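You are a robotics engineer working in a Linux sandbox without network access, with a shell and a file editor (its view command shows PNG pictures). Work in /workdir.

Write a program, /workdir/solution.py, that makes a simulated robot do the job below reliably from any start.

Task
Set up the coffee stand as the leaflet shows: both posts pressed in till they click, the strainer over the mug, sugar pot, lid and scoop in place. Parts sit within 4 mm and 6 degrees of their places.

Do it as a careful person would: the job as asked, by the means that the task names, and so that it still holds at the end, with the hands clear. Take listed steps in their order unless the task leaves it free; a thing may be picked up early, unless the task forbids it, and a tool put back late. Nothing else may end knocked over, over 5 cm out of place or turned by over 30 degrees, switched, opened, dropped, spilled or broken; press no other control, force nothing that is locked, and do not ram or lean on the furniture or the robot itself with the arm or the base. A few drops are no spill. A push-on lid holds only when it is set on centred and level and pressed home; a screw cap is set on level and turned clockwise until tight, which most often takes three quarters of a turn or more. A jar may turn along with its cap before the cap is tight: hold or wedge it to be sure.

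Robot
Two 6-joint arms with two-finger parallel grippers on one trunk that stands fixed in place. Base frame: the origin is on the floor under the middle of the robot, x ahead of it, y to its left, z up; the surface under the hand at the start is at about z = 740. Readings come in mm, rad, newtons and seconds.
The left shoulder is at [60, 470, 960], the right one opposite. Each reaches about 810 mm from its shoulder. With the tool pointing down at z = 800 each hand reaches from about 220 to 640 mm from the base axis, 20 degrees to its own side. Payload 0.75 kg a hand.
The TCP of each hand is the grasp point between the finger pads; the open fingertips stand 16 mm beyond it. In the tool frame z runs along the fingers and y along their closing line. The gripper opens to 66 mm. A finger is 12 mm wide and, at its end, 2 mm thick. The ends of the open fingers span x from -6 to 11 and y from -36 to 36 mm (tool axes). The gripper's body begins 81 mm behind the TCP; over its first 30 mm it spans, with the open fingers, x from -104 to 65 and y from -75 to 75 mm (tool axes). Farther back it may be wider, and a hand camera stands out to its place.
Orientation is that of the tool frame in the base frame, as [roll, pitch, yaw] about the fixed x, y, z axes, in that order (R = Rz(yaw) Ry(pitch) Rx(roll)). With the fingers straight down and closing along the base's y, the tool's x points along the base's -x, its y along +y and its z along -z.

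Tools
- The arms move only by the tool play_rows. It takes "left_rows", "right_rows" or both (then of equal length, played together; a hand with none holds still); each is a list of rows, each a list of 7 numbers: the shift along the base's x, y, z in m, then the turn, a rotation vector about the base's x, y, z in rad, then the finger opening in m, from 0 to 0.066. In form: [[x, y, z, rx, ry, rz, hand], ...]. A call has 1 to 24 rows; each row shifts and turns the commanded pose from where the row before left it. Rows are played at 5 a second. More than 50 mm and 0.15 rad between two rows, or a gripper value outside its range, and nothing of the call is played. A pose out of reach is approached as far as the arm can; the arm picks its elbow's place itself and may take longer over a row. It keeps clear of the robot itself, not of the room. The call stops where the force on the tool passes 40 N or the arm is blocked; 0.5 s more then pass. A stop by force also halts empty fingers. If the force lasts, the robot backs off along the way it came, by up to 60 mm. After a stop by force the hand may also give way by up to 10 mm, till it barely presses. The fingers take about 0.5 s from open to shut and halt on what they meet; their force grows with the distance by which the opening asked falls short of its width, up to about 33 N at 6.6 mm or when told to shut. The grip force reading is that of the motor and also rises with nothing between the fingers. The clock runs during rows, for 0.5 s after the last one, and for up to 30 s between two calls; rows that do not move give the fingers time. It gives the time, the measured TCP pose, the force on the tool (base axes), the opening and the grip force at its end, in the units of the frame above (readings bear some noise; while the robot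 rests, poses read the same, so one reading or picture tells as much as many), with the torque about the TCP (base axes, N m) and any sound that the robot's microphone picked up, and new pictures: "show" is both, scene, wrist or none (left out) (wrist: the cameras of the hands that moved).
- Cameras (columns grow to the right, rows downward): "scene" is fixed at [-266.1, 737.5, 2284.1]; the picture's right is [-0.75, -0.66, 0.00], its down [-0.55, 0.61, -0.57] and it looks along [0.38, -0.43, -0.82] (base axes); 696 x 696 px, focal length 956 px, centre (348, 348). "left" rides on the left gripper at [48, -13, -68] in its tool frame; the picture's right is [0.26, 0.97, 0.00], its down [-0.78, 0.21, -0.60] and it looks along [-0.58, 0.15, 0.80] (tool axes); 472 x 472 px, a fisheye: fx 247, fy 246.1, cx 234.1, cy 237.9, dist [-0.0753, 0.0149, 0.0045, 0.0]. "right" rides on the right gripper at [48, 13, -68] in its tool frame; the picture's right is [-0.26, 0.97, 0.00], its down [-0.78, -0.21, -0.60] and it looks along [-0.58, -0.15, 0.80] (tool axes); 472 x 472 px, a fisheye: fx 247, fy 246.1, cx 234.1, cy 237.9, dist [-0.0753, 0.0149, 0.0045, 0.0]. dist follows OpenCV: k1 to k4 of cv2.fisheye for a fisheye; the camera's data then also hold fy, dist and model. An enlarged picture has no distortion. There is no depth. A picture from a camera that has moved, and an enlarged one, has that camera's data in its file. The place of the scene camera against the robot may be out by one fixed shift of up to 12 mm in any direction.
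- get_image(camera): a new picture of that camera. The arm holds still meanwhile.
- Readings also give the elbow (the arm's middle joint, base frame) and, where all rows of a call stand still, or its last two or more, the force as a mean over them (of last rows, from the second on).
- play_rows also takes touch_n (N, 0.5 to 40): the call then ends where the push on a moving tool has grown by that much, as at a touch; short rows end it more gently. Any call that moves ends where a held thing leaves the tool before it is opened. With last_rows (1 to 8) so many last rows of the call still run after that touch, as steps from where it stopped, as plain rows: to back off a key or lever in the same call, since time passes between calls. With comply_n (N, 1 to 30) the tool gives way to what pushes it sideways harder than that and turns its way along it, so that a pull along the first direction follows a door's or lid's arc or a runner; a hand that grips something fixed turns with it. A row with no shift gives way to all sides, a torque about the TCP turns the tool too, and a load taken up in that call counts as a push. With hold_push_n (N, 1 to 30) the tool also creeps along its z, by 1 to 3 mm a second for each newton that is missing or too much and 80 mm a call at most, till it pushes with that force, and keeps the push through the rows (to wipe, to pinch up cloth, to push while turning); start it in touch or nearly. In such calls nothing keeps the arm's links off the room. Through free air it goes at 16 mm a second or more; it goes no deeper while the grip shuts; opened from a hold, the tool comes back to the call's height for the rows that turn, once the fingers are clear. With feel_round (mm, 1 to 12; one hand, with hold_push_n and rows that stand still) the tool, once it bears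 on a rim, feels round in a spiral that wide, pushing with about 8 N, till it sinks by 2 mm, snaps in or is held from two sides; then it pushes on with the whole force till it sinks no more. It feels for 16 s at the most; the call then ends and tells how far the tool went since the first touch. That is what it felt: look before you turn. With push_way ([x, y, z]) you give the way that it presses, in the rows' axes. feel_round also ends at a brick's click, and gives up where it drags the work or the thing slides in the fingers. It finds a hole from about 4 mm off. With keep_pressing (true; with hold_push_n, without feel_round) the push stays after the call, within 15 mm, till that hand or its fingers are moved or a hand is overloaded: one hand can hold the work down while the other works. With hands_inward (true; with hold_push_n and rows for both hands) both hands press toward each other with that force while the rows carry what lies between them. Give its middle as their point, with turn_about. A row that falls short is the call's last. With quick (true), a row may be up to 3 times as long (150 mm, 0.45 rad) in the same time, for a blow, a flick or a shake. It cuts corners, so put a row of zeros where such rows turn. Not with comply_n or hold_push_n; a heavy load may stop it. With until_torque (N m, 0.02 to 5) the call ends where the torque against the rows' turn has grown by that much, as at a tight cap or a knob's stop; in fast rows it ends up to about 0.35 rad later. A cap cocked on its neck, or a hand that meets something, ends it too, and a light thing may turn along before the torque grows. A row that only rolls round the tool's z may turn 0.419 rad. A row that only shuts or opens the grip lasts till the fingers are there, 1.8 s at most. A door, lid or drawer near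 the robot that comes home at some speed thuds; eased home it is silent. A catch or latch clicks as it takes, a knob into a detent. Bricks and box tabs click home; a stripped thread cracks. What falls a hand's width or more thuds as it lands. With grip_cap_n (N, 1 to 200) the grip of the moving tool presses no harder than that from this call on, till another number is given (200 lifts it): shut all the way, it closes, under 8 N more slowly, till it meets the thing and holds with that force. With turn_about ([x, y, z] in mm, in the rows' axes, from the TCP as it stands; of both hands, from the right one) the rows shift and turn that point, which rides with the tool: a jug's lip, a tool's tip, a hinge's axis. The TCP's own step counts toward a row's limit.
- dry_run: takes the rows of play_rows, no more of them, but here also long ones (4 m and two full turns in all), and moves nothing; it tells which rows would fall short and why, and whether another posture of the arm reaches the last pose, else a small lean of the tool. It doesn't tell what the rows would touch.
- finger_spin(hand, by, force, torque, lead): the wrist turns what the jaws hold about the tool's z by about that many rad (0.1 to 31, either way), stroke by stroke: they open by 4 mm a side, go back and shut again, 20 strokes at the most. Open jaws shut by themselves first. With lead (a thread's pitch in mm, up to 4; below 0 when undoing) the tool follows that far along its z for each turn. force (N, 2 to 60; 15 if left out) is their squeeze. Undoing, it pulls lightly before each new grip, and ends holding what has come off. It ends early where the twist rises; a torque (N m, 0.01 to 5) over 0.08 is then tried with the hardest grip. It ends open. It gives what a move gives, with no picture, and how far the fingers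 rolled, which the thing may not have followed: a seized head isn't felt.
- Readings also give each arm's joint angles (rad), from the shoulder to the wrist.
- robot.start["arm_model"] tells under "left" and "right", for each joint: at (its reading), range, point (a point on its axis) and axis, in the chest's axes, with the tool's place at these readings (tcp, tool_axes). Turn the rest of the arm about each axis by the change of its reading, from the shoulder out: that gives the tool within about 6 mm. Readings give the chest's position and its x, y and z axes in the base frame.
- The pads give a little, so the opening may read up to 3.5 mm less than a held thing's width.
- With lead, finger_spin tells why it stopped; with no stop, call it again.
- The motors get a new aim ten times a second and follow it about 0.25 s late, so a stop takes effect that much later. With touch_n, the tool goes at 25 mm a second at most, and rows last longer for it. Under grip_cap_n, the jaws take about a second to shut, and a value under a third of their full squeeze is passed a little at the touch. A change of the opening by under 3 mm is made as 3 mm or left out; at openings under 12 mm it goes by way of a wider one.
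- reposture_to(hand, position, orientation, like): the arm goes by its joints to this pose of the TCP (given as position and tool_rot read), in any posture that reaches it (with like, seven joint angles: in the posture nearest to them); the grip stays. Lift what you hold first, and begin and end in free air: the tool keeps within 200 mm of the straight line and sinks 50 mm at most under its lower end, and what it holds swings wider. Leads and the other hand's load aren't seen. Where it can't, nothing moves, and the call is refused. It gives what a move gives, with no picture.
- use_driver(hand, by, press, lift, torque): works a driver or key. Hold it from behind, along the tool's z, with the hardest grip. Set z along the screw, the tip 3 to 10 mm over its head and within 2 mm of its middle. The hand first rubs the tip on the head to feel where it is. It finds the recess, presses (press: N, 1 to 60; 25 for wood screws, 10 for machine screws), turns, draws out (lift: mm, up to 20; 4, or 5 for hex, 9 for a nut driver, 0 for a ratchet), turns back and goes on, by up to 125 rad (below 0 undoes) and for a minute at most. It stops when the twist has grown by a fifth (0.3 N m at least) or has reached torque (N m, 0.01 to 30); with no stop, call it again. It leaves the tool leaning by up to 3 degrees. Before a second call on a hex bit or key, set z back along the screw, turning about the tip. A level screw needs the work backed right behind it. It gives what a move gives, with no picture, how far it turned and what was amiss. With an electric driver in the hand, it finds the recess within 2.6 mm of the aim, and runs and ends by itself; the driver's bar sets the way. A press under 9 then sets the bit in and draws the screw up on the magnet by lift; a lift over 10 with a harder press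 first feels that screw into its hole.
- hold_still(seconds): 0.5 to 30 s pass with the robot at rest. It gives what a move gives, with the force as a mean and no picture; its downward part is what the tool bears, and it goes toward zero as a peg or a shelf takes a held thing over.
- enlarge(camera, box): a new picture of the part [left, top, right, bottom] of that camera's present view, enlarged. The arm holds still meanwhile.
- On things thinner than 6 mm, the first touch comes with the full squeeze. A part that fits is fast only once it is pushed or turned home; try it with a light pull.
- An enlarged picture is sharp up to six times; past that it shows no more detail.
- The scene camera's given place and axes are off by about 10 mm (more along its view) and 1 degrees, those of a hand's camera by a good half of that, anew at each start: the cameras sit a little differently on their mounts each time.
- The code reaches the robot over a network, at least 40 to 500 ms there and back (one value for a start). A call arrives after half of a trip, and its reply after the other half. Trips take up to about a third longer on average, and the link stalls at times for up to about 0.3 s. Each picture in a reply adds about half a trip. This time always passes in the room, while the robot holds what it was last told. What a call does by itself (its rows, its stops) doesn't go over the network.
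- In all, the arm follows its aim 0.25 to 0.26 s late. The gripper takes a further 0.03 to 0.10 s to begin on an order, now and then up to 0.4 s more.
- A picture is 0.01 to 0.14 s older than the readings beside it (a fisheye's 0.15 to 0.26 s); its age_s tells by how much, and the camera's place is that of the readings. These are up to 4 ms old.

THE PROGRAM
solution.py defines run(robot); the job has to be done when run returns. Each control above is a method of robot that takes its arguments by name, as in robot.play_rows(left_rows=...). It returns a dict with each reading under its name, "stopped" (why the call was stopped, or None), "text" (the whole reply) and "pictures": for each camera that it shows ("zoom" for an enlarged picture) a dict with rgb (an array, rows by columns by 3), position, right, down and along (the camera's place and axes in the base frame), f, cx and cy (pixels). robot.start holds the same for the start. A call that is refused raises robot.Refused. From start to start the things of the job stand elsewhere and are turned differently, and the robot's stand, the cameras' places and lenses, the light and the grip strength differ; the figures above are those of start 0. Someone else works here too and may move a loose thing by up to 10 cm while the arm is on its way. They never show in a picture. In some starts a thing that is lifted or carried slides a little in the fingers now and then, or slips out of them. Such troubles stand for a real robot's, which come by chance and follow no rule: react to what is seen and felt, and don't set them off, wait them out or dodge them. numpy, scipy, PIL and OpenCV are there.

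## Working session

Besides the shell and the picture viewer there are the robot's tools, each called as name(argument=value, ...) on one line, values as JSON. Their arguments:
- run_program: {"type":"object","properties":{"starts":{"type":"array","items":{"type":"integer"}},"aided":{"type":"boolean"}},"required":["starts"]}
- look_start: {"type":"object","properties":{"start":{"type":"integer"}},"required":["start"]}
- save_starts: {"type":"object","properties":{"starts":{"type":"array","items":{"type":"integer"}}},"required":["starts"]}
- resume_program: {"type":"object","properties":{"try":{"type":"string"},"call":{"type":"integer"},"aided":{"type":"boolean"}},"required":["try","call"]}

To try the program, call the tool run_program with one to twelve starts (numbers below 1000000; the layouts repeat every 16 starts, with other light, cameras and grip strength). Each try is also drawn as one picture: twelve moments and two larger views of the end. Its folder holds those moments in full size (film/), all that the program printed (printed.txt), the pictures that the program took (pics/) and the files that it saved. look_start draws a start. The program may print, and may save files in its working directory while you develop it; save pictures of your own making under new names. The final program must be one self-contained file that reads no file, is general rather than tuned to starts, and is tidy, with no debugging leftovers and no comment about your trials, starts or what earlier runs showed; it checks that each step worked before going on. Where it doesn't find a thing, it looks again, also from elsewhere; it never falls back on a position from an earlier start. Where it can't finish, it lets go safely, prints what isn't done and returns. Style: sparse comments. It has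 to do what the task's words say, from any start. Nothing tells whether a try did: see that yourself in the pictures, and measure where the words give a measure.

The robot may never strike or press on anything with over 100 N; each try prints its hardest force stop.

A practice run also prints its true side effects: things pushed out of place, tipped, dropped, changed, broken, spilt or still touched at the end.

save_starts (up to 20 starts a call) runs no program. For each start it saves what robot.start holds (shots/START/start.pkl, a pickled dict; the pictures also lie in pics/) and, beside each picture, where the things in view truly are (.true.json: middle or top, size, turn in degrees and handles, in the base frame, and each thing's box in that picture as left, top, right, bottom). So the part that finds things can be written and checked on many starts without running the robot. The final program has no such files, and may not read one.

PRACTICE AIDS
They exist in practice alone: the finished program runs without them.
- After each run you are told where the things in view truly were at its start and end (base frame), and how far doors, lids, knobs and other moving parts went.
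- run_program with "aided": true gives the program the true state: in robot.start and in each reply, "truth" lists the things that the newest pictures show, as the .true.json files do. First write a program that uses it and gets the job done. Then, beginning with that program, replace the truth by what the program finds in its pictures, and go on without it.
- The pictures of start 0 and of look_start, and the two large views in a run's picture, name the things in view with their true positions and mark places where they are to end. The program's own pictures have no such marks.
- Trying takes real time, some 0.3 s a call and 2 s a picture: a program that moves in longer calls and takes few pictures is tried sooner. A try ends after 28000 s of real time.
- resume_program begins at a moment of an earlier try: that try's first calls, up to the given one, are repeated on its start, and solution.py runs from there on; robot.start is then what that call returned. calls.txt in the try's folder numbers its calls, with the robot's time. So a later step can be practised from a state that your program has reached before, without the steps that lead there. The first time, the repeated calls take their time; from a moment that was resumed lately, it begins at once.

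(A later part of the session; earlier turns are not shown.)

```bash
cd /workdir; cat src/f_world.py
```

```text
# ---------------------------------------------------------------- what is where

ARM_DOUBT = np.r_[np.array([1.0, 0.9, 0.9, 2, 2, 2.2]) * DEG, 5, 5, 5, np.full(3, 0.45 * DEG)]
TABLE_TONE = np.array([130, 160, 173])


class Thing:
    """A part or an obstacle. T is its pose in the room or, while it is held, in the tool's frame."""

    def __init__(self, name, kind, slot):
        self.name, self.kind, self.slot = name, kind, slice(slot, slot + 6)
        self.T, self.rest, self.holder = None, None, None
        self.support, self.seat, self.depth, self.grip = None, None, 0.0, None

    @property
    def pose(self):
        return self.holder.tool @ self.T if self.holder else self.T

    @property
    def middle(self):
        return apply(self.pose, self.kind.mid)

    @property
    def cloud(self):
        return apply(self.pose, self.kind.cloud)

    def level(self):
        """Lays it on its rest, which fixes its height and tilt."""
        if self.rest is not None:
            self.T = flat_pose(*self.T[:2, 3], 0, yaw_of(self.T @ inv(self.rest))) @ self.rest


class World:
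    """A Kalman filter over both arms' calibration and the poses of all things."""

    def __init__(self, arms):
        self.arms = arms
        kinds = dict(base=BASE, leaflet=LEAFLET, block=BLOCK, beaker=BEAKER, rest=REST, mug=MUG, pot=POT, lid=LID,
                     scoop=SCOOP, post_a=POST, post_b=POST, yoke=YOKE, strainer=STRAINER)
        self.things = [Thing(name, kind, 24 + 6 * k) for k, (name, kind) in enumerate(kinds.items())]
        vars(self).update({thing.name: thing for thing in self.things})
        self.P = np.diag(np.r_[ARM_DOUBT, ARM_DOUBT, np.ones(6 * len(kinds))] ** 2)

    def known(self, *but):
        return [thing for thing in self.things if thing.T is not None and thing not in but]

    def tie(self, index, H, sigmas):
        """Makes these states follow H times the others, give or take sigmas."""
        rows = H @ self.P
        own = rows @ H.T + np.diag(np.square(sigmas))
        self.P[index], self.P[:, index] = rows, rows.T
        self.P[index, index] = own

    def put(self, thing, T, doubt=(3, 3, 3, 0.03, 0.03, 0.05), rest=None, holder=None, support=None, by=None):
        """Sets a pose anew; the doubt counts against its support, or against the arm by which it is known."""
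        thing.T, thing.rest, thing.holder, thing.support = T, rest, holder, support
        thing.seat = inv(support.T) @ T if support else None
        H = np.zeros((6, len(self.P)))
        if support:
            H[:, support.slot] = np.eye(6)
            H[:3, support.slot][:, 3:] = np.cross(np.eye(3), T[:3, 3] - support.T[:3, 3]).T
        elif by:
            first = 12 * self.arms.index(by)
            H[:, first:first + 6] = by.jacobian(by.q, T[:3, 3])
        self.tie(thing.slot, H, doubt)

    def slacken(self, thing, by):
        """Leaves room for a held thing to have shifted and turned between the pads."""
        A = np.eye(6)
        A[:3, 3:] = np.cross(np.eye(3), thing.T[:3, 3]).T
        self.P[thing.slot, thing.slot] += A @ np.diag(np.square(by)) @ A.T

    def loosen(self, thing, by=(0.4, 0.4, 0.4, 0.004, 0.004, 0.004)):
        """Leaves room for the arm's own small errors, which change from one posture to the next."""
        if thing.support:
            self.put(thing, thing.support.T @ thing.seat, (1, 1, 0.5, 0.01, 0.01, 0.03), thing.rest, support=thing.support)
        self.P[thing.slot, thing.slot] += np.diag(np.square(by))
        if thing.rest is not None:
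            thing.level()
            self.tie(slice(thing.slot.start + 2, thing.slot.start + 5), np.zeros((3, len(self.P))), [0.7, 0.004, 0.004])

    def drift(self, arm):
        first = 12 * self.arms.index(arm)
        self.P[first:first + 6, first:first + 6] += np.diag(np.square([0.001, 0.0015, 0.0015, 0.002, 0.002, 0.002]))

    def reseat(self):
        for thing in self.known():
            if thing.support and thing.support.T is not None:
                thing.T = thing.support.pose @ thing.seat

    def slopes(self, view, thing, point):
        """How the thing's pose against the camera changes with the filter's state."""
        H = np.zeros((6, len(self.P)))
        first, R = 12 * self.arms.index(view.arm), view.tool[:3, :3]
        if thing and not thing.holder:
            H[:, first:first + 6] = -view.arm.jacobian(view.q, point)
        H[:3, first + 6:first + 9] = -R
        H[:, first + 9:first + 12] = -np.vstack([np.cross(R.T, point - view.eye).T, R])
        if thing:
            H[:, thing.slot] = np.kron(np.eye(2), R if thing.holder else np.eye(3))
        return H

    def absorb(self, H, S, change, cov):
        gain = self.P @ H.T @ np.linalg.inv(S)
        self.P = self.P - gain @ (S - cov) @ gain.T
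        self.P = (self.P + self.P.T) / 2
        step = gain @ change
        for arm, x in zip(self.arms, step[:24].reshape(2, 12)):
            arm.offsets, arm.camera = arm.offsets + x[:6], nudged(arm.camera, x[6:])
        for thing in self.known():
            thing.T = nudged(thing.T, step[thing.slot])

    def scenery(self, view, *but):
        """The bodies that may hide a thing or show behind it."""
        bodies = [(fingers(round(view.opening, 1)), view.tool), (PLATFORM.shape, np.eye(4))]
        for thing in self.known(*but):
            if not thing.holder or thing.holder is view.arm:
                bodies.append((thing.kind.shape, view.tool @ thing.T if thing.holder else thing.T))
        return bodies

    def sight_fingers(self, view):
        """Calibrates the camera's place on the hand."""
        view.locate()
        H = self.slopes(view, None, view.tool[:3, 3])
        S = H @ self.P @ H.T + np.diag(np.square([0.15, 0.15, 0.15, 0.004, 0.004, 0.004]))
        tips, fits = fingers(round(view.opening, 1), 0, 30), []
        depth = math.sqrt(view.T[:3, 2] @ S[:3, :3] @ view.T[:3, 2])
        for k in (-1.6, -0.8, 0, 0.8, 1.6) if depth > 1 else (0,):
            T = shifted(view.tool, view.T[:3, 2] * k * depth)
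            if depth > 1:
                T = slide(view, tips, T, [], 4 * depth)[0]
            for reaches in ((14, 8), (5, 3)):
                fit = refine(view, tips, T, view.tool, S, [(fingers(round(view.opening, 1), 30), T)], reaches)
                T = fit.T
            fits.append(fit)
        fit = max(fits, key=lambda f: f.quality)
        if fit.quality > 0.45:
            self.absorb(H, S, between(view.tool, fit.T), fit.cov)
        return fit.quality

    def predict(self, view, thing):
        """Where the view should show the thing, the slopes of that, and its covariance."""
        view.locate()
        T = view.tool @ thing.T if thing.holder else thing.T
        H = self.slopes(view, thing, T[:3, 3])
        sight = apply(T, thing.kind.mid) - view.eye
        blur = norm(sight) / view.f
        floor = np.diag(np.square(np.r_[np.full(3, 0.05 + 0.2 * blur), np.full(3, (0.1 + 0.3 * blur) / thing.kind.radius)]))
        floor[:3, :3] += np.outer(sight, sight) * ((0.2 + 0.3 * blur) / thing.kind.radius) ** 2
        return T, H, H @ self.P @ H.T + floor

    def match(self, view, thing, starts=()):
        """The best fit of the thing near where it is expected."""
        T, _, S = self.predict(view, thing)
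        others = self.scenery(view, thing)
        scale = view.f / max(30.0, (apply(T, thing.kind.mid) - view.eye) @ view.T[:3, 2])
        doubt = math.sqrt(np.trace(S[:3, :3]) / 2 + np.trace(S[3:, 3:]) * norm(thing.kind.mid) ** 2 / 3)
        starts = list(starts) or [T]
        if doubt * scale > 4:
            starts.append(slide(view, thing.kind.shape, starts[0], others, 3 * doubt)[0])
        fits = [refine(view, thing.kind.shape, start, T, S, others, (12, 7, 4) if doubt * scale > 2 else (7, 4, 3))
                for start in starts]
        return max(fits, key=lambda f: f.quality * min(1.0, f.cover / 25))

    def sight(self, view, thing, starts=(), least=0.5):
        """Takes in what the view shows of the thing. True: seen. False: not where it was. None: hidden."""
        self.loosen(thing)
        fit = thing.fit = self.match(view, thing, starts)
        if fit.cover < 12:
            return None
        T, H, S = self.predict(view, thing)
        change = between(T, fit.T)
        if fit.quality < least or change @ np.linalg.solve(S, change) > 40:
            return False
        self.absorb(H, S, change, fit.cov)
        if thing.support:
            thing.seat = inv(thing.support.T) @ thing.T
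        self.reseat()
        return True

    def aim_handle(self, thing, views):
        """Turns a round thing so that its handle lies where the views show it, and tells how plain that is."""
        yaws = wrap(np.arange(72) * 5 * DEG)
        spine = np.vstack([apply(part.at, np.outer([0.4, 1, 1.6], part.mid)) for part in thing.kind.handle])
        spine = np.vstack([spine @ rot_z(yaw).T for yaw in yaws])
        score = np.zeros(len(yaws))
        for view in views:
            T = self.predict(view, thing)[0]
            P = apply(T, spine)
            uv, far = view.project(P), np.linalg.norm(P - view.eye, axis=1)
            clear = cast([(thing.kind.shape[:1], T)] + self.scenery(view, thing), view.eye, unit(P - view.eye))[0] > far - 2
            value = (view.score(uv, thing.kind.handle[0].paint[0]) - 0.3) * clear * view.inside(uv)
            score += value.reshape(len(yaws), -1).mean(1)
        score = (2 * score + np.roll(score, 1) + np.roll(score, -1)) / 4
        if score.max() > score[0] + 0.12:
            thing.T = thing.T @ pose(rot_z(yaws[score.argmax()]))
            thing.seat = inv(thing.support.T) @ thing.T if thing.support else None
            axis = np.r_[0, 0, 0, thing.T[:3, 2]]
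            self.P[thing.slot, thing.slot] += np.outer(axis, axis) * 0.1 ** 2
        return score.max()

    def unexplained(self, view, thing):
        """For each pixel, how far no known thing accounts for it (0 to 1)."""
        view.locate()
        grid = np.arange(2, view.size, 4.0)
        uv = np.stack(np.meshgrid(grid, grid), -1).reshape(-1, 2)
        bodies = self.scenery(view, thing)
        _, paint, _, owner = cast(bodies, view.eye, view.rays(uv))
        ground = view.on_plane(uv, TABLE_Z + 20)
        blind = (owner == 0) | (owner == 1) | (np.abs(ground[:, 0] - 560) > 440) | (np.abs(ground[:, 1] + 50) > 720)
        blind |= np.isin(owner, [k for k, (shape, _) in enumerate(bodies) if shape is LEAFLET.shape])

        def spread(mask):
            mask = cv2.dilate(mask.reshape(len(grid), -1).astype(np.uint8), np.ones((3, 3), np.uint8))
            return cv2.resize(mask, (view.size, view.size), interpolation=cv2.INTER_NEAREST)

        taken = spread(blind).astype(np.float32)
        for p in set(paint[owner > 1]):
            suits = view.S[..., p] if p != STEEL else 1 - view.S[..., [WOOD, PINE, RED]].max(-1)
            taken = np.maximum(taken, spread((paint == p) & (owner > 1)) * cv2.dilate(suits, np.ones((3, 3), np.uint8)))
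        return 1 - taken

    def candidates(self, view, thing, rests, near):
        """Poses at which the thing's colours lie on unexplained pixels, as (score, pose, rest)."""
        kind, free, found = thing.kind, self.unexplained(view, thing), []
        mask = cv2.morphologyEx((view.S[..., kind.paint] * free > 0.5).astype(np.uint8), cv2.MORPH_CLOSE, np.ones((5, 5)))
        _, _, stats, centres = cv2.connectedComponentsWithStats(mask)
        for k, rest in itertools.product(np.argsort(-stats[1:, 4])[:5] + 1, rests):
            spot = view.on_plane(centres[k:k + 1], apply(rest, kind.mid)[2])[0]
            span = kind.radius * view.f / norm(spot - view.eye) / (unit(spot - view.eye) @ view.T[:3, 2]) ** 2
            if 0.03 * span ** 2 + 15 < stats[k, 4] < 25 * span ** 2 and (near is None or norm((spot - near)[:2]) < 200):
                count = 1 if kind.fold == 0 and tilt_of(rest) < 0.1 else 24 // max(1, kind.fold)
                yaws = np.arange(count) * 2 * PI / max(1, kind.fold) / count
                found += correlate(view, free, kind, rest, spot, yaws, span, stats[k])
        return sorted(found, key=lambda c: -c[0])

    def find(self, thing, views, rests=None, near=None, doubt=(8, 8, 1, 0.01, 0.01, 0.2), least=1.0):
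        """Searches the views for the thing and, where it is found, takes it into the filter."""
        before, best = (dict(vars(thing)), self.P.copy()), (least, None)
        for view in views:
            tried = []
            for score, T, rest in self.candidates(view, thing, rests or thing.kind.rests, near):
                if score + 0.95 < best[0] or len(tried) == 3:
                    break
                if all((np.abs(between(T, U)) > [12, 12, 12, 0.5, 0.5, 0.5]).any() for U in tried):
                    tried.append(T)
                    self.put(thing, T, doubt, rest if doubt[2] <= 1 else None)
                    fit = self.match(view, thing)
                    best = max(best, (score + fit.quality * min(1.0, fit.cover / 30), (fit.T, thing.rest, view)),
                               key=lambda b: b[0])
            if best[0] > 1.62:
                break
        if best[1]:
            T, rest, first = best[1]
            self.put(thing, T, (40, 40, *doubt[2:]), rest)
            if self.sight(first, thing, [T], 0.35):
                thing.worth = best[0]
                for view in views:
                    if view is not first:
                        self.sight(view, thing)
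                if thing.kind.handle:
                    self.aim_handle(thing, views)
                return True
        vars(thing).update(before[0])
        self.P = before[1]
        return False

    def find_posts(self, views, posts):
        """Tries each hole of the peg block for a post."""
        seats, scores = [self.block.T @ pose(p=(x, 0, BLOCK_TOP - PEG)) for x in BLOCK_SPOTS], []
        for T in seats:
            self.put(posts[0], T, (1, 1, 1, 0.02, 0.02, 0.1), support=self.block)
            fits = [self.match(view, posts[0]) for view in views]
            scores.append(sum(f.quality * f.cover for f in fits) / (10 + sum(f.cover for f in fits)))
        posts[0].T = None
        for post, k in zip(posts, np.argsort(scores)[::-1]):
            post.worth = scores[k]
            if scores[k] > 0.62:
                self.put(post, seats[k], (1, 1, 1, 0.02, 0.02, 0.1), pose(p=seats[k][:3, 3] * Z), support=self.block)
                post.depth = PEG
        self.scores = scores

    def find_all(self, views):
        """Searches the views for all that is not known yet, the big things first."""
        for thing in (self.base, self.leaflet, self.block, self.post_a, self.yoke, self.strainer, self.pot, self.lid,
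                      self.mug, self.rest, self.scoop):
            if thing is self.post_a:
                posts = [post for post in (self.post_a, self.post_b) if post.T is None]
                if posts and self.block.T is not None:
                    self.find_posts(views, posts)
            elif thing.T is not None:
                continue
            elif thing is self.leaflet:
                self.find_leaflet(views)
            elif thing is self.yoke:
                self.find(thing, views, doubt=(8, 8, 8, 0.15, 0.15, 0.2))
            elif thing is self.strainer:
                if self.find(thing, views, [pose(p=(0, 0, TABLE_Z + BEAKER_TOP))]):
                    self.put(self.beaker, flat_pose(*thing.T[:2, 3], TABLE_Z))
                    thing.depth = SOCK
            else:
                self.find(thing, views)

    def find_leaflet(self, views):
        """Tries the tent card's white face at all places along the back of the table."""
        u, v = (a.ravel() for a in np.meshgrid(np.linspace(-0.08, 1.08, 12), np.linspace(-1.08, 1.08, 22)))
        face = np.c_[130 * (u - 1), 210 * v, TABLE_Z + 266 * u]
        sign = np.where((u > 0) & (u < 1) & (np.abs(v) < 1), 1.0, -3.0)
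        shifts = np.array(list(itertools.product(range(740, 1000, 15), range(-400, 500, 25), [0])))
        yaws = np.arange(-40, 41, 4) * DEG
        score = np.zeros((len(yaws), len(shifts)))
        for view in views:
            view.locate()
            white = cv2.dilate(view.S[..., WHITE], np.ones((3, 3), np.uint8))
            value = (white - 0.35) * (view.S[..., BLACK] < 0.5)
            for k, yaw in enumerate(yaws):
                uv = view.project(face @ rot_z(yaw).T + shifts[:, None])
                ij = np.clip(uv.astype(int), 0, view.size - 1)
                score[k] += (value[ij[..., 1], ij[..., 0]] * view.inside(uv)) @ sign
        k, n = np.unravel_index(score.argmax(), score.shape)
        self.leaflet.worth = score.max()
        if score.max() > 25:
            self.put(self.leaflet, flat_pose(*shifts[n, :2], TABLE_Z, yaws[k]), rest=LEAFLET.rests[0])
        return self.leaflet.T is not None


def correlate(view, free, kind, rest, spot, yaws, span, blob):
    """Slides the kind's picture, at each yaw, over a blob and gives the best place for each."""
    cell = max(1.0, span / 18)
    half, home = 23, view.project(spot)
    reach = int(min(22, max(blob[2:4]) / 2 / cell * 0.6 + 6 + 10 * (blob[4] < 0.3 * span ** 2)))
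    grid = np.arange(-half - reach, half + reach + 1) * cell
    uv = home + np.stack(np.meshgrid(grid, grid), -1)
    ij = np.clip(uv.astype(int), 0, view.size - 1)
    valid = (free[ij[..., 1], ij[..., 0]] * view.inside(uv, 0)).astype(np.float32)
    S = view.S[ij[..., 1], ij[..., 0]]
    D, found = view.rays(uv[reach:-reach, reach:-reach].reshape(-1, 2)), []

    size = (fft.next_fast_len(len(grid), True),) * 2
    spectra = fft.rfft2(np.moveaxis(np.dstack([S, np.ones_like(valid)]), -1, 0) * valid, size)

    def total(*terms):
        product = sum(spectrum * fft.rfft2(mask.astype(np.float32), size).conj() for spectrum, mask in terms)
        return fft.irfft2(product, size)[:2 * reach + 1, :2 * reach + 1]

    for yaw in yaws:
        T = pose(rot_z(yaw) @ rest[:3, :3])
        T[:3, 3] = spot - T[:3, :3] @ kind.mid
        _, paint, _, owner = cast([(kind.shape, T)], view.eye, D)
        paint = np.where(owner == 0, paint, -1).reshape(2 * half + 1, -1)
        inside = (paint >= 0).astype(np.uint8)
        if inside.sum() < 10:
            continue
        ring = cv2.dilate(inside, np.ones((5, 5), np.uint8)) - inside
        score = total(*[(1.6 * spectra[p] - 0.6 * spectra[-1], paint == p) for p in set(paint[paint >= 0])])
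        score /= 0.3 * inside.sum() + 0.7 * total((spectra[-1], inside))
        _, best, _, corner = cv2.minMaxLoc(score - total((spectra[kind.paint], ring)) / ring.sum())
        there = view.on_plane([home + (np.array(corner) - reach) * cell], spot[2])[0]
        found.append((best, shifted(T, there - spot), rest))
    return found


def balance_white(arm, views):
    """Scales the camera's colours so that the table has its usual tone."""
    pixels = np.vstack([view.raw[:view.size // 2:4, ::4].reshape(-1, 3) for view in views]).astype(np.float32)
    blue = pixels[(pixels[:, 2] > 1.12 * pixels[:, 0]) & (pixels[:, 2] > 0.92 * pixels[:, 1]) & (pixels[:, 1] > 60)]
    if len(blue) > 500:
        arm.white = TABLE_TONE / np.median(blue, 0)
    for view in views:
        view.develop()
```

```bash
cd /workdir; cat src/g_plan.py
```

```text
# ---------------------------------------------------------------- grips

LEANS = np.array([0, 10, 20, 28, 35, 41, 46, 51, -10, -20, -28, -35, -41, -46, -51]) * DEG
ALL_LEANS = np.r_[LEANS, np.array([62, 75, 90, 110, 130, -62, -75, -90, -110, -130]) * DEG]
HAND_CORNERS = np.vstack([list(itertools.product(*limits.T)) for limits in HAND_BOXES])
HAND_PROBES = np.array([(x, y, -72) for x in (-26, 26) for y in range(-77, 78, 22)] + [(x, y, -93) for y in (-24, 0, 24)
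                       for x in (-50, -72, -94, -116)] + [(x, y, -68) for x in (45, 67) for y in (-25, 0, 25)], np.float32)


class Grip:
    """The tool's pose in a part's frame, the width there, the opening to come with, and the way back till clear."""

    def __init__(self, G, width, opening, cost, standoff):
        self.G, self.width, self.opening, self.cost, self.standoff = G, width, opening, cost, standoff


def pinches(kind, centre, closing, down, width, depth, cost=0.0, leans=LEANS, spare=8.0, askew=0):
    """Grips across width whose fingertips reach depth past the centre, the tool leaning about the closing line.

    With askew there are also grips tipped sideways by that many degrees, which right the part as they shut."""
    grips, opening, centre = [], min(OPEN, width + 2 * spare), np.array(centre, float)
    for lean, flip in itertools.product(leans, (1, -1)):
        y, z = flip * closing, rotv(closing * lean) @ down
        reach = min(TIP, (depth - 5 * abs(math.sin(lean))) / max(math.cos(lean), 1e-3))
        G = pose(np.array([np.cross(y, z), y, z]).T, centre + z * (reach - TIP) - 2 * np.cross(y, z))
        P = apply(inv(G), kind.cloud)
        free = finger_gap(np.vstack([P, P + 12 * Z]), opening).min() > 2 and finger_gap(P, width).min() > -2.5
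        if reach > -1 and (free or kind is BASE) and body_gap(P).min() > 8:
            lane = (np.abs(P[:, 0]) < 25) & (np.abs(P[:, 1]) < opening / 2 + 15)
            standoff = max(30.0, TIP + 14 - P[lane, 2].min())
            grips.append(Grip(G, width, opening, cost, standoff))
            for tip in (askew, -askew) if askew and abs(lean) < 0.85 else ():
                swing = pose(rotv(np.cross(closing, down) * tip * DEG), centre - 1.5 * down) @ pose(p=-centre)
                grips.append(Grip(swing @ G, width, opening, cost + 2.5, standoff))
    return grips


def around(degrees):
    return rot_z(degrees * DEG)[:, 0]


@functools.lru_cache(None)
def grips_of(kind):
    pinch, sets = functools.partial(pinches, kind), []
    if kind is BASE:
        sets = [pinch((MUG_SPOT[0], side * 42.3, 22), Y, -Z, 28, 3, spare=7) for side in (1, -1)]
        sets += [pinch((POT_SPOT[0], -49.6, 22), Y, -Z, 13, 3, 0.6, spare=7),
                 pinch((111.6, POT_SPOT[1], 22), X, -Z, 13, 3, 0.9, spare=7)]
    elif kind is MUG:
        sets = [pinch(42 * Z, around(a), -Z, 55.5, 15, abs(a) / 150, ALL_LEANS) for a in range(-60, 61, 15)]
        sets += [pinch(26.6 * around(a) + 50 * Z, around(a), -Z, 3, 7, 2, spare=7) for a in range(-45, 226, 15)]
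    elif kind is POT:
        sets = [pinch(33 * Z, X, -Z, 49, 14, 0, ALL_LEANS, askew=10), pinch((23.4, 0, 41), X, -Z, 2.5, 7, 2, spare=7)]
    elif kind is LID:
        sets = [pinch(21 * Z, X, -Z, 15.8, 6, 0, ALL_LEANS, 7, 14)]
    elif kind is POST:
        sets = [pinch(z * Z, X, -Z, 17.2, 16, cost, ALL_LEANS) for z, cost in ((116, 0), (132, 0.3))]
        sets += [pinch(z * Z, X, Y, 17.2, 8, 0.8) for z in (80, 115)]
    elif kind is SCOOP:
        rolls = ((0, 5.2, 7), (12, 4.6, 5), (-12, 4.6, 5), (22, 3.7, 4.5), (-22, 3.7, 4.5), (32, 2.6, 4), (-32, 2.6, 4))
        sets = [pinch(z * Z, around(a + b), around(a + b + 90), 12, depth, abs(z - 45) / 60 + (a / 18) ** 2, spare=spare)
                for z in (12, 32, 45, 58) for a, depth, spare in rolls for b in (0, 180)]
        sets += [pinch(89 * Z, X, -Z, 30, 12, 0.3, LEANS[np.abs(LEANS) < 0.75])]
        sets += [pinch(89 * Z, rot_y(a * DEG)[:, 0], side * Y, 30, 5.2, 1.5 + (side < 0), spare=7)
                 for a in (0, 20, -20, 40, -40, 55, -55) for side in (1, -1)]
    elif kind is YOKE:
        sets = [pinch(33.3 * around(a) + 6 * Z, around(a), -Z, 11.5, 4, 0.2 + abs(a - 90) / 60) for a in (90, 65, 115, 50, 130)]
        sets += [pinch((x, 0, 6), Y, -Z, 32, 4, (x - 50) / 50) for x in (54, 66)] + [pinch((51.8, 0, 6), X, -Z, 48.5, 4, 0.3)]
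    elif kind is STRAINER:
        sets = [pinch((0, -62, 6), rot_y(a * DEG)[:, 0], -rot_y(a * DEG)[:, 2], 11.4, 12, abs(a) / 40, ALL_LEANS)
                for a in (0, 15, -15, 30, -30, 45, -45)]
    return sum(sets, [])


def symmetries(kind):
    count = kind.fold or 36
    return np.array([pose(rot_z(2 * PI * k / count)) for k in range(count)])


# ---------------------------------------------------------------- room to move

def headroom(tools, opening):
    """How high the fingertips and the rest of the hand stay over the table."""
    up, height = tools[..., 2, :3], tools[..., 2, 3] - TABLE_Z
    tips = np.minimum(7.9 * up[..., 0], -2.2 * up[..., 0]) - np.abs(up[..., 1]) * (opening / 2 + 1) + TIP * up[..., 2]
    return height + tips, height + (up @ HAND_CORNERS.T).min(-1)


def strain(arm, tools):
    """What these tool poses cost the arm; inf where it cannot work."""
    q = arm.solve(tools)
    cost = ((np.maximum(1.05 - q[..., 2], 0) / 0.36) ** 2 + 0.15 * q[..., 3] ** 2 + 1.6 * (1 + tools[..., 2, 2])
            + (np.maximum(0.75 - q[..., 4], 0) / 0.4) ** 2 + (np.maximum(np.abs(q[..., 5]) - 2.2, 0) / 0.6) ** 2
            + (np.maximum(q[..., 4] - 1.85, 0) / 0.3) ** 2)
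    return np.where(within(q, np.array([0.1, 0.05, 0.14, 0.2, 0.07, 0.17])), cost, np.inf)


class Room:
    """The obstacles as points."""

    def __init__(self, world, *but):
        self.points = np.vstack([PLATFORM.cloud] + [thing.cloud for thing in world.known(*but) if not thing.holder])
        self.tree = cKDTree(self.points)

    def heights(self):
        heights = np.full((256, 400), TABLE_Z - 9, np.float32)
        np.maximum.at(heights, self.cells(self.points), self.points[:, 2])
        return cv2.dilate(heights, cv2.getStructuringElement(cv2.MORPH_CROSS, (3, 3)))

    @staticmethod
    def cells(P):
        return np.clip(P[..., 0] / 4, 0, 255).astype(int), np.clip(P[..., 1] / 4 + 200, 0, 399).astype(int)

    def blocked(self, tools):
        """A quick test of many tool poses for those whose hand is plainly in something."""
        P = HAND_PROBES @ tools[:, :3, :3].transpose(0, 2, 1) + tools[:, None, :3, 3]
        return (P[..., 2] < self.heights[self.cells(P)] + 6).any(1)

    def hand_gap(self, arm, q, opening):
        """The least room left around the fingers and, with an allowance, around the hand and forearm."""
        _, joints, T = arm.frames(q + arm.offsets)
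        P = apply(inv(T), self.points[self.tree.query_ball_point(apply(T, -90 * Z), 175)])
        gap = min(40.0, finger_gap(P, opening).min(), body_gap(P).min() - 7) if len(P) else 40.0
        forearm = np.linspace(joints[2], joints[3], 10)
        return min(gap, self.tree.query(forearm, distance_upper_bound=100)[0].min() - 38)

    def gap(self, arm, q, opening, load=None):
        """The same in travel, where the table and the load count too."""
        T = arm.tool_at(q)
        gap = min(self.hand_gap(arm, q, opening), *headroom(T, opening))
        if load is not None:
            P = apply(T, load)
            gap = min(gap, self.tree.query(P, distance_upper_bound=40)[0].min(), P[:, 2].min() - TABLE_Z)
        return gap


def find_way(world, arm, goal):
    """The lowest free joint path to goal: up, across and down. What is held upright stays so."""
    room, held = Room(world), arm.held
    load = apply(held.T, held.kind.cloud[::len(held.kind.cloud) // 250 + 1]) if held else None
    opening = arm.opening if held else max(arm.opening, arm.grip)
    A, B = arm.tool, arm.tool_at(goal)
    count = math.ceil(max(np.abs(goal - arm.q) * [600, 600, 500, 200, 200, 130]) / 16) + 2
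    joints = np.linspace(arm.q, goal, count)
    across = np.array([arm.tool_at(q) for q in joints])
    wrists = across[:, :3, 3] - HAND * across[:, :3, 2]
    upright = held and max(tilt_of(A @ held.T), tilt_of(B @ held.T)) < 0.3
    if upright:
        ups = np.linspace((A @ held.T)[:3, 2], (B @ held.T)[:3, 2], count)
        across = np.array([pose(turn_between((T @ held.T)[:3, 2], unit(up)) @ T[:3, :3]) for T, up in zip(across, ups)])
    ends = [room.gap(arm, q, opening, load) for q in (arm.q, goal)]
    best = (-np.inf, None)
    for level in (0, 800, 825, 855, 890, 930, 970, 1010, 1060, 1120, 1180):
        heights = np.linspace(max(A[2, 3], level), max(B[2, 3], level), count)
        if level and level < min(A[2, 3], B[2, 3]):
            continue
        up, down = np.arange(A[2, 3], heights[0] - 1, 15), np.arange(B[2, 3], heights[-1] - 1, 15)[::-1]
        k = np.r_[[0] * len(up), np.arange(count), [count - 1] * len(down)].astype(int)
        T, W = across[k], wrists[k] - arm.shoulder
        W[:, 2] = np.r_[up, heights, down] - HAND * T[:, 2, 2] - arm.shoulder[2]
        W[:, :2] *= np.minimum(1, np.sqrt(np.maximum(599 ** 2 - W[:, 2] ** 2, 1)) / np.hypot(W[:, 0], W[:, 1]))[:, None]
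        T[:, :3, 3] = arm.shoulder + W + HAND * T[:, :3, 2]
        path = arm.solve(T)
        path[:, 3:] = joints[k, 3:] + wrap(path[:, 3:] - joints[k, 3:])
        path = np.clip(path, np.minimum(LOW, arm.q), np.maximum(HIGH, arm.q))
        if np.isnan(path).any() or np.abs(np.diff(path, axis=0)).max() > 0.6:
            continue
        gaps = np.array([room.gap(arm, q, opening, load) for q in path])
        first, last = len(up), len(up) + count - 1
        run = np.arange(len(path)) * min(5.0, 0.3 * (norm(B[:3, 3] - A[:3, 3]) + 100 * norm(between(A, B)[3:])) / count)
        need = np.minimum(20, np.minimum(min(gaps[first], 20) + run - run[first], min(gaps[last], 20) + run[last] - run)) - 3
        need[:first + 1], need[last:] = min(ends[0], 9) - 3, min(ends[1], 9) - 3
        spare = (gaps - need).min()
        if spare >= 0:
            return path[1:]
        best = max(best, (spare if gaps[first + 1:last].min(initial=9) > 4 else -np.inf, path[1:]), key=lambda b: b[0])
    if best[0] < -9:
        raise Setback("no free way for the %s arm" % arm.side)
    return best[1]


# ---------------------------------------------------------------- routes

REGRIP = 3.0


class Spot:
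    """A place for a part, given in its support's frame; depth is how far the part sinks into it."""

    def __init__(self, seat, support=None, depth=0.0, toll=0.0):
        self.seat, self.support, self.depth, self.toll = seat, support, depth, toll

    @property
    def T(self):
        return self.support.T @ self.seat if self.support else self.seat

    @property
    def lift(self):
        return self.depth + (14 if self.depth else 24)

    @property
    def guides(self):
        """The things by which the spot is aimed at."""
        return [thing for thing in (self.support.support, self.support) if thing] if self.support else []

    def turns(self, toll):
        return [Spot(self.seat @ pose(rot_z(a * DEG)), self.support, self.depth, toll) for a in range(15, 360, 15)]

    def holds(self, thing, mm=3.0, degrees=4.5):
        T, fold = inv(self.T) @ thing.pose, thing.kind.fold
        twist = abs(wrap(yaw_of(T) * fold)) / max(1, fold)
        return norm(T[:3, 3]) < mm and max(tilt_of(T), twist) < degrees * DEG


class Bridge(Spot):
    """The yoke's place, on the shoulders of the two posts as they stand."""

    def __init__(self, base, posts):
        super().__init__(np.eye(4), base, 14.0)
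        self.posts = posts

    @property
    def T(self):
        a, b = (apply(post.T, (SHOULDER + 8) * Z) for post in self.posts)
        return flat_pose(*((a + b) / 2 - 8 * Z), math.atan2(b[1] - a[1], b[0] - a[0]))

    @property
    def guides(self):
        return [self.support] + self.posts


def table_spots(world, thing, room):
    """Free places on the table, at several yaws, where the thing can wait for a new grip."""
    kind = thing.kind
    grid = np.array(list(itertools.product(range(270, 640, 25), range(-330, 440, 25))), float)
    free = cKDTree(room.points[:, :2]).query(grid)[0] - norm(np.ptp(kind.hull @ kind.rests[0][:2, :3].T, axis=0)) / 2.3
    reach = np.array([np.linalg.norm(grid - arm.shoulder[:2], axis=1) for arm in world.arms])
    merit = np.where(free > 18, np.minimum(free, 60), -np.inf)
    places = []
    for far in (reach.max(0), reach.max(0), reach.max(0), np.maximum(reach[0], 430), np.maximum(reach[1], 430)):
        score = merit - 0.5 * far - 0.05 * np.linalg.norm(grid - thing.middle[:2], axis=1)
        if np.isfinite(score.max()):
            places.append(grid[score.argmax()])
            merit[np.linalg.norm(grid - places[-1], axis=1) < 80] = -np.inf
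    spots = []
    for place, rest in itertools.product(places, kind.rests):
        round_ = kind.fold == 0 and tilt_of(rest) < 0.1
        for yaw in [0] if round_ else range(0, 360 // max(1, kind.fold), 30):
            T = flat_pose(*place, 0, yaw * DEG) @ rest
            spots.append(Spot(shifted(T, (place[0], place[1], 0) - apply(T, kind.mid) * [1, 1, 0])))
    return spots


def grip_costs(world, room, spots, tools, grips):
    """For each arm, spot, symmetry and grip: the cost of coming, gripping and lifting there."""
    width, standoff, price = np.array([((g.opening + g.width) / 2, g.standoff, g.cost) for g in grips]).T
    tips, body = headroom(tools, width)
    cost = np.full((2, *tips.shape), np.inf, np.float32)
    n, s, k = np.nonzero((tips > -1) & (body > 11) & (tools[..., 2, 2] < 0.1))
    poses = np.repeat(tools[None, n, s, k], 3, 0)
    poses[1, :, :3, 3] -= poses[1, :, :3, 2] * standoff[k, None]
    poses[2, :, 2, 3] += np.array([spot.lift for spot in spots])[n]
    for a, arm in enumerate(world.arms):
        i = np.flatnonzero(np.linalg.norm(poses[0, :, :3, 3] - HAND * poses[0, :, :3, 2] - arm.shoulder, axis=1) < 600)
        i = i[~room.blocked(poses[0, i]) & ~room.blocked(poses[1, i])]
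        cost[a, n[i], s[i], k[i]] = strain(arm, poses[:, i]).max(0)
    return cost + (price / 2 + 0.06 * np.maximum(22 - body, 0)).astype(np.float32)


class Leg:
    """One carry: an arm takes a part at the tool pose pick and leaves it at spot, with the tool at drop."""

    def __init__(self, cost, arm, grip, pick, spot, drop):
        self.cost, self.arm, self.grip, self.pick, self.spot, self.drop = cost, arm, grip, pick, spot, drop


def find_route(world, thing, goals, stops, shunned=()):
    """The first leg of the cheapest chain of carries that brings the thing to a goal, with new grips at stops."""
    room, grips = Room(world, thing), list(grips_of(thing.kind))
    if thing.holder:
        grips.append(Grip(inv(thing.T), thing.grip.width, thing.grip.opening, 0, thing.grip.standoff))
    spots = [Spot(thing.pose, None, thing.depth)] + goals + stops
    tools = np.array([s.T for s in spots])[:, None, None] @ symmetries(thing.kind)[:, None] @ np.array([g.G for g in grips])
    cost = grip_costs(world, room, spots, tools, grips)
    for arm, T in shunned:
        cost[world.arms.index(arm)] += 3 * (np.abs(tools - T) < [0.2, 0.2, 0.2, 25]).all((-1, -2))
    checked = np.zeros(cost.shape, bool)
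    if thing.holder:
        cost[:, 0], checked[:, 0] = np.inf, True
        cost[world.arms.index(thing.holder), 0, 0, -1] = 0
    least, tolls = cost.min(2), np.array([s.toll for s in spots], np.float32)
    used = np.flatnonzero(np.isfinite(least).sum(1).max(0) > 1)
    fresh = np.where(used == len(grips_of(thing.kind)), np.inf, 0).astype(np.float32)
    for _ in range(600 if len(used) else 0):
        table = least[:, :, used]
        values = [np.where((np.arange(len(spots)) - 1) % len(spots) < len(goals), tolls, np.inf)]
        for _ in range(3 if stops else 0):
            onward = (table + values[-1][:, None]).min(1, keepdims=True) + fresh
            values.append(np.minimum(values[-1], (table + onward).min((0, 2)) + tolls + REGRIP))
            values[-1][0] = np.inf
        chain, node, total = [], 0, None
        while not 0 < node <= len(goals):
            arrive = table + values.pop()[:, None]
            options = table[:, node] + arrive.min(1) + (fresh if node else 0)
            a, k = np.unravel_index(options.argmin(), options.shape)
            if not np.isfinite(options[a, k]):
                return None
            total, after = total or float(options[a, k]), arrive[a, :, k].argmin()
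            chain += [(a, n, cost[a, n, :, used[k]].argmin(), used[k]) for n in (node, after)]
            node = after
        if all(checked[index] for index in chain):
            return Leg(total, world.arms[chain[0][0]], grips[chain[0][3]], tools[chain[0][1:]], spots[chain[1][1]],
                       tools[chain[1][1:]])
        for index in {index for index in chain if not checked[index]}:
            a, n, _, k = index
            arm, T, grip = world.arms[a], tools[index[1:]], grips[k]
            poses = [shifted(T, -T[:3, 2] * grip.standoff * part) for part in (0, 0.5, 1)] + [shifted(T, spots[n].lift * Z)]
            gap = min(room.hand_gap(arm, q, grip.opening) for q in arm.solve(np.array(poses)))
            cost[index] += 0.15 * max(12 - gap, 0) if gap > 2.5 else np.inf
            checked[index], least[a, n, k] = True, cost[a, n, :, k].min()
    return None
```

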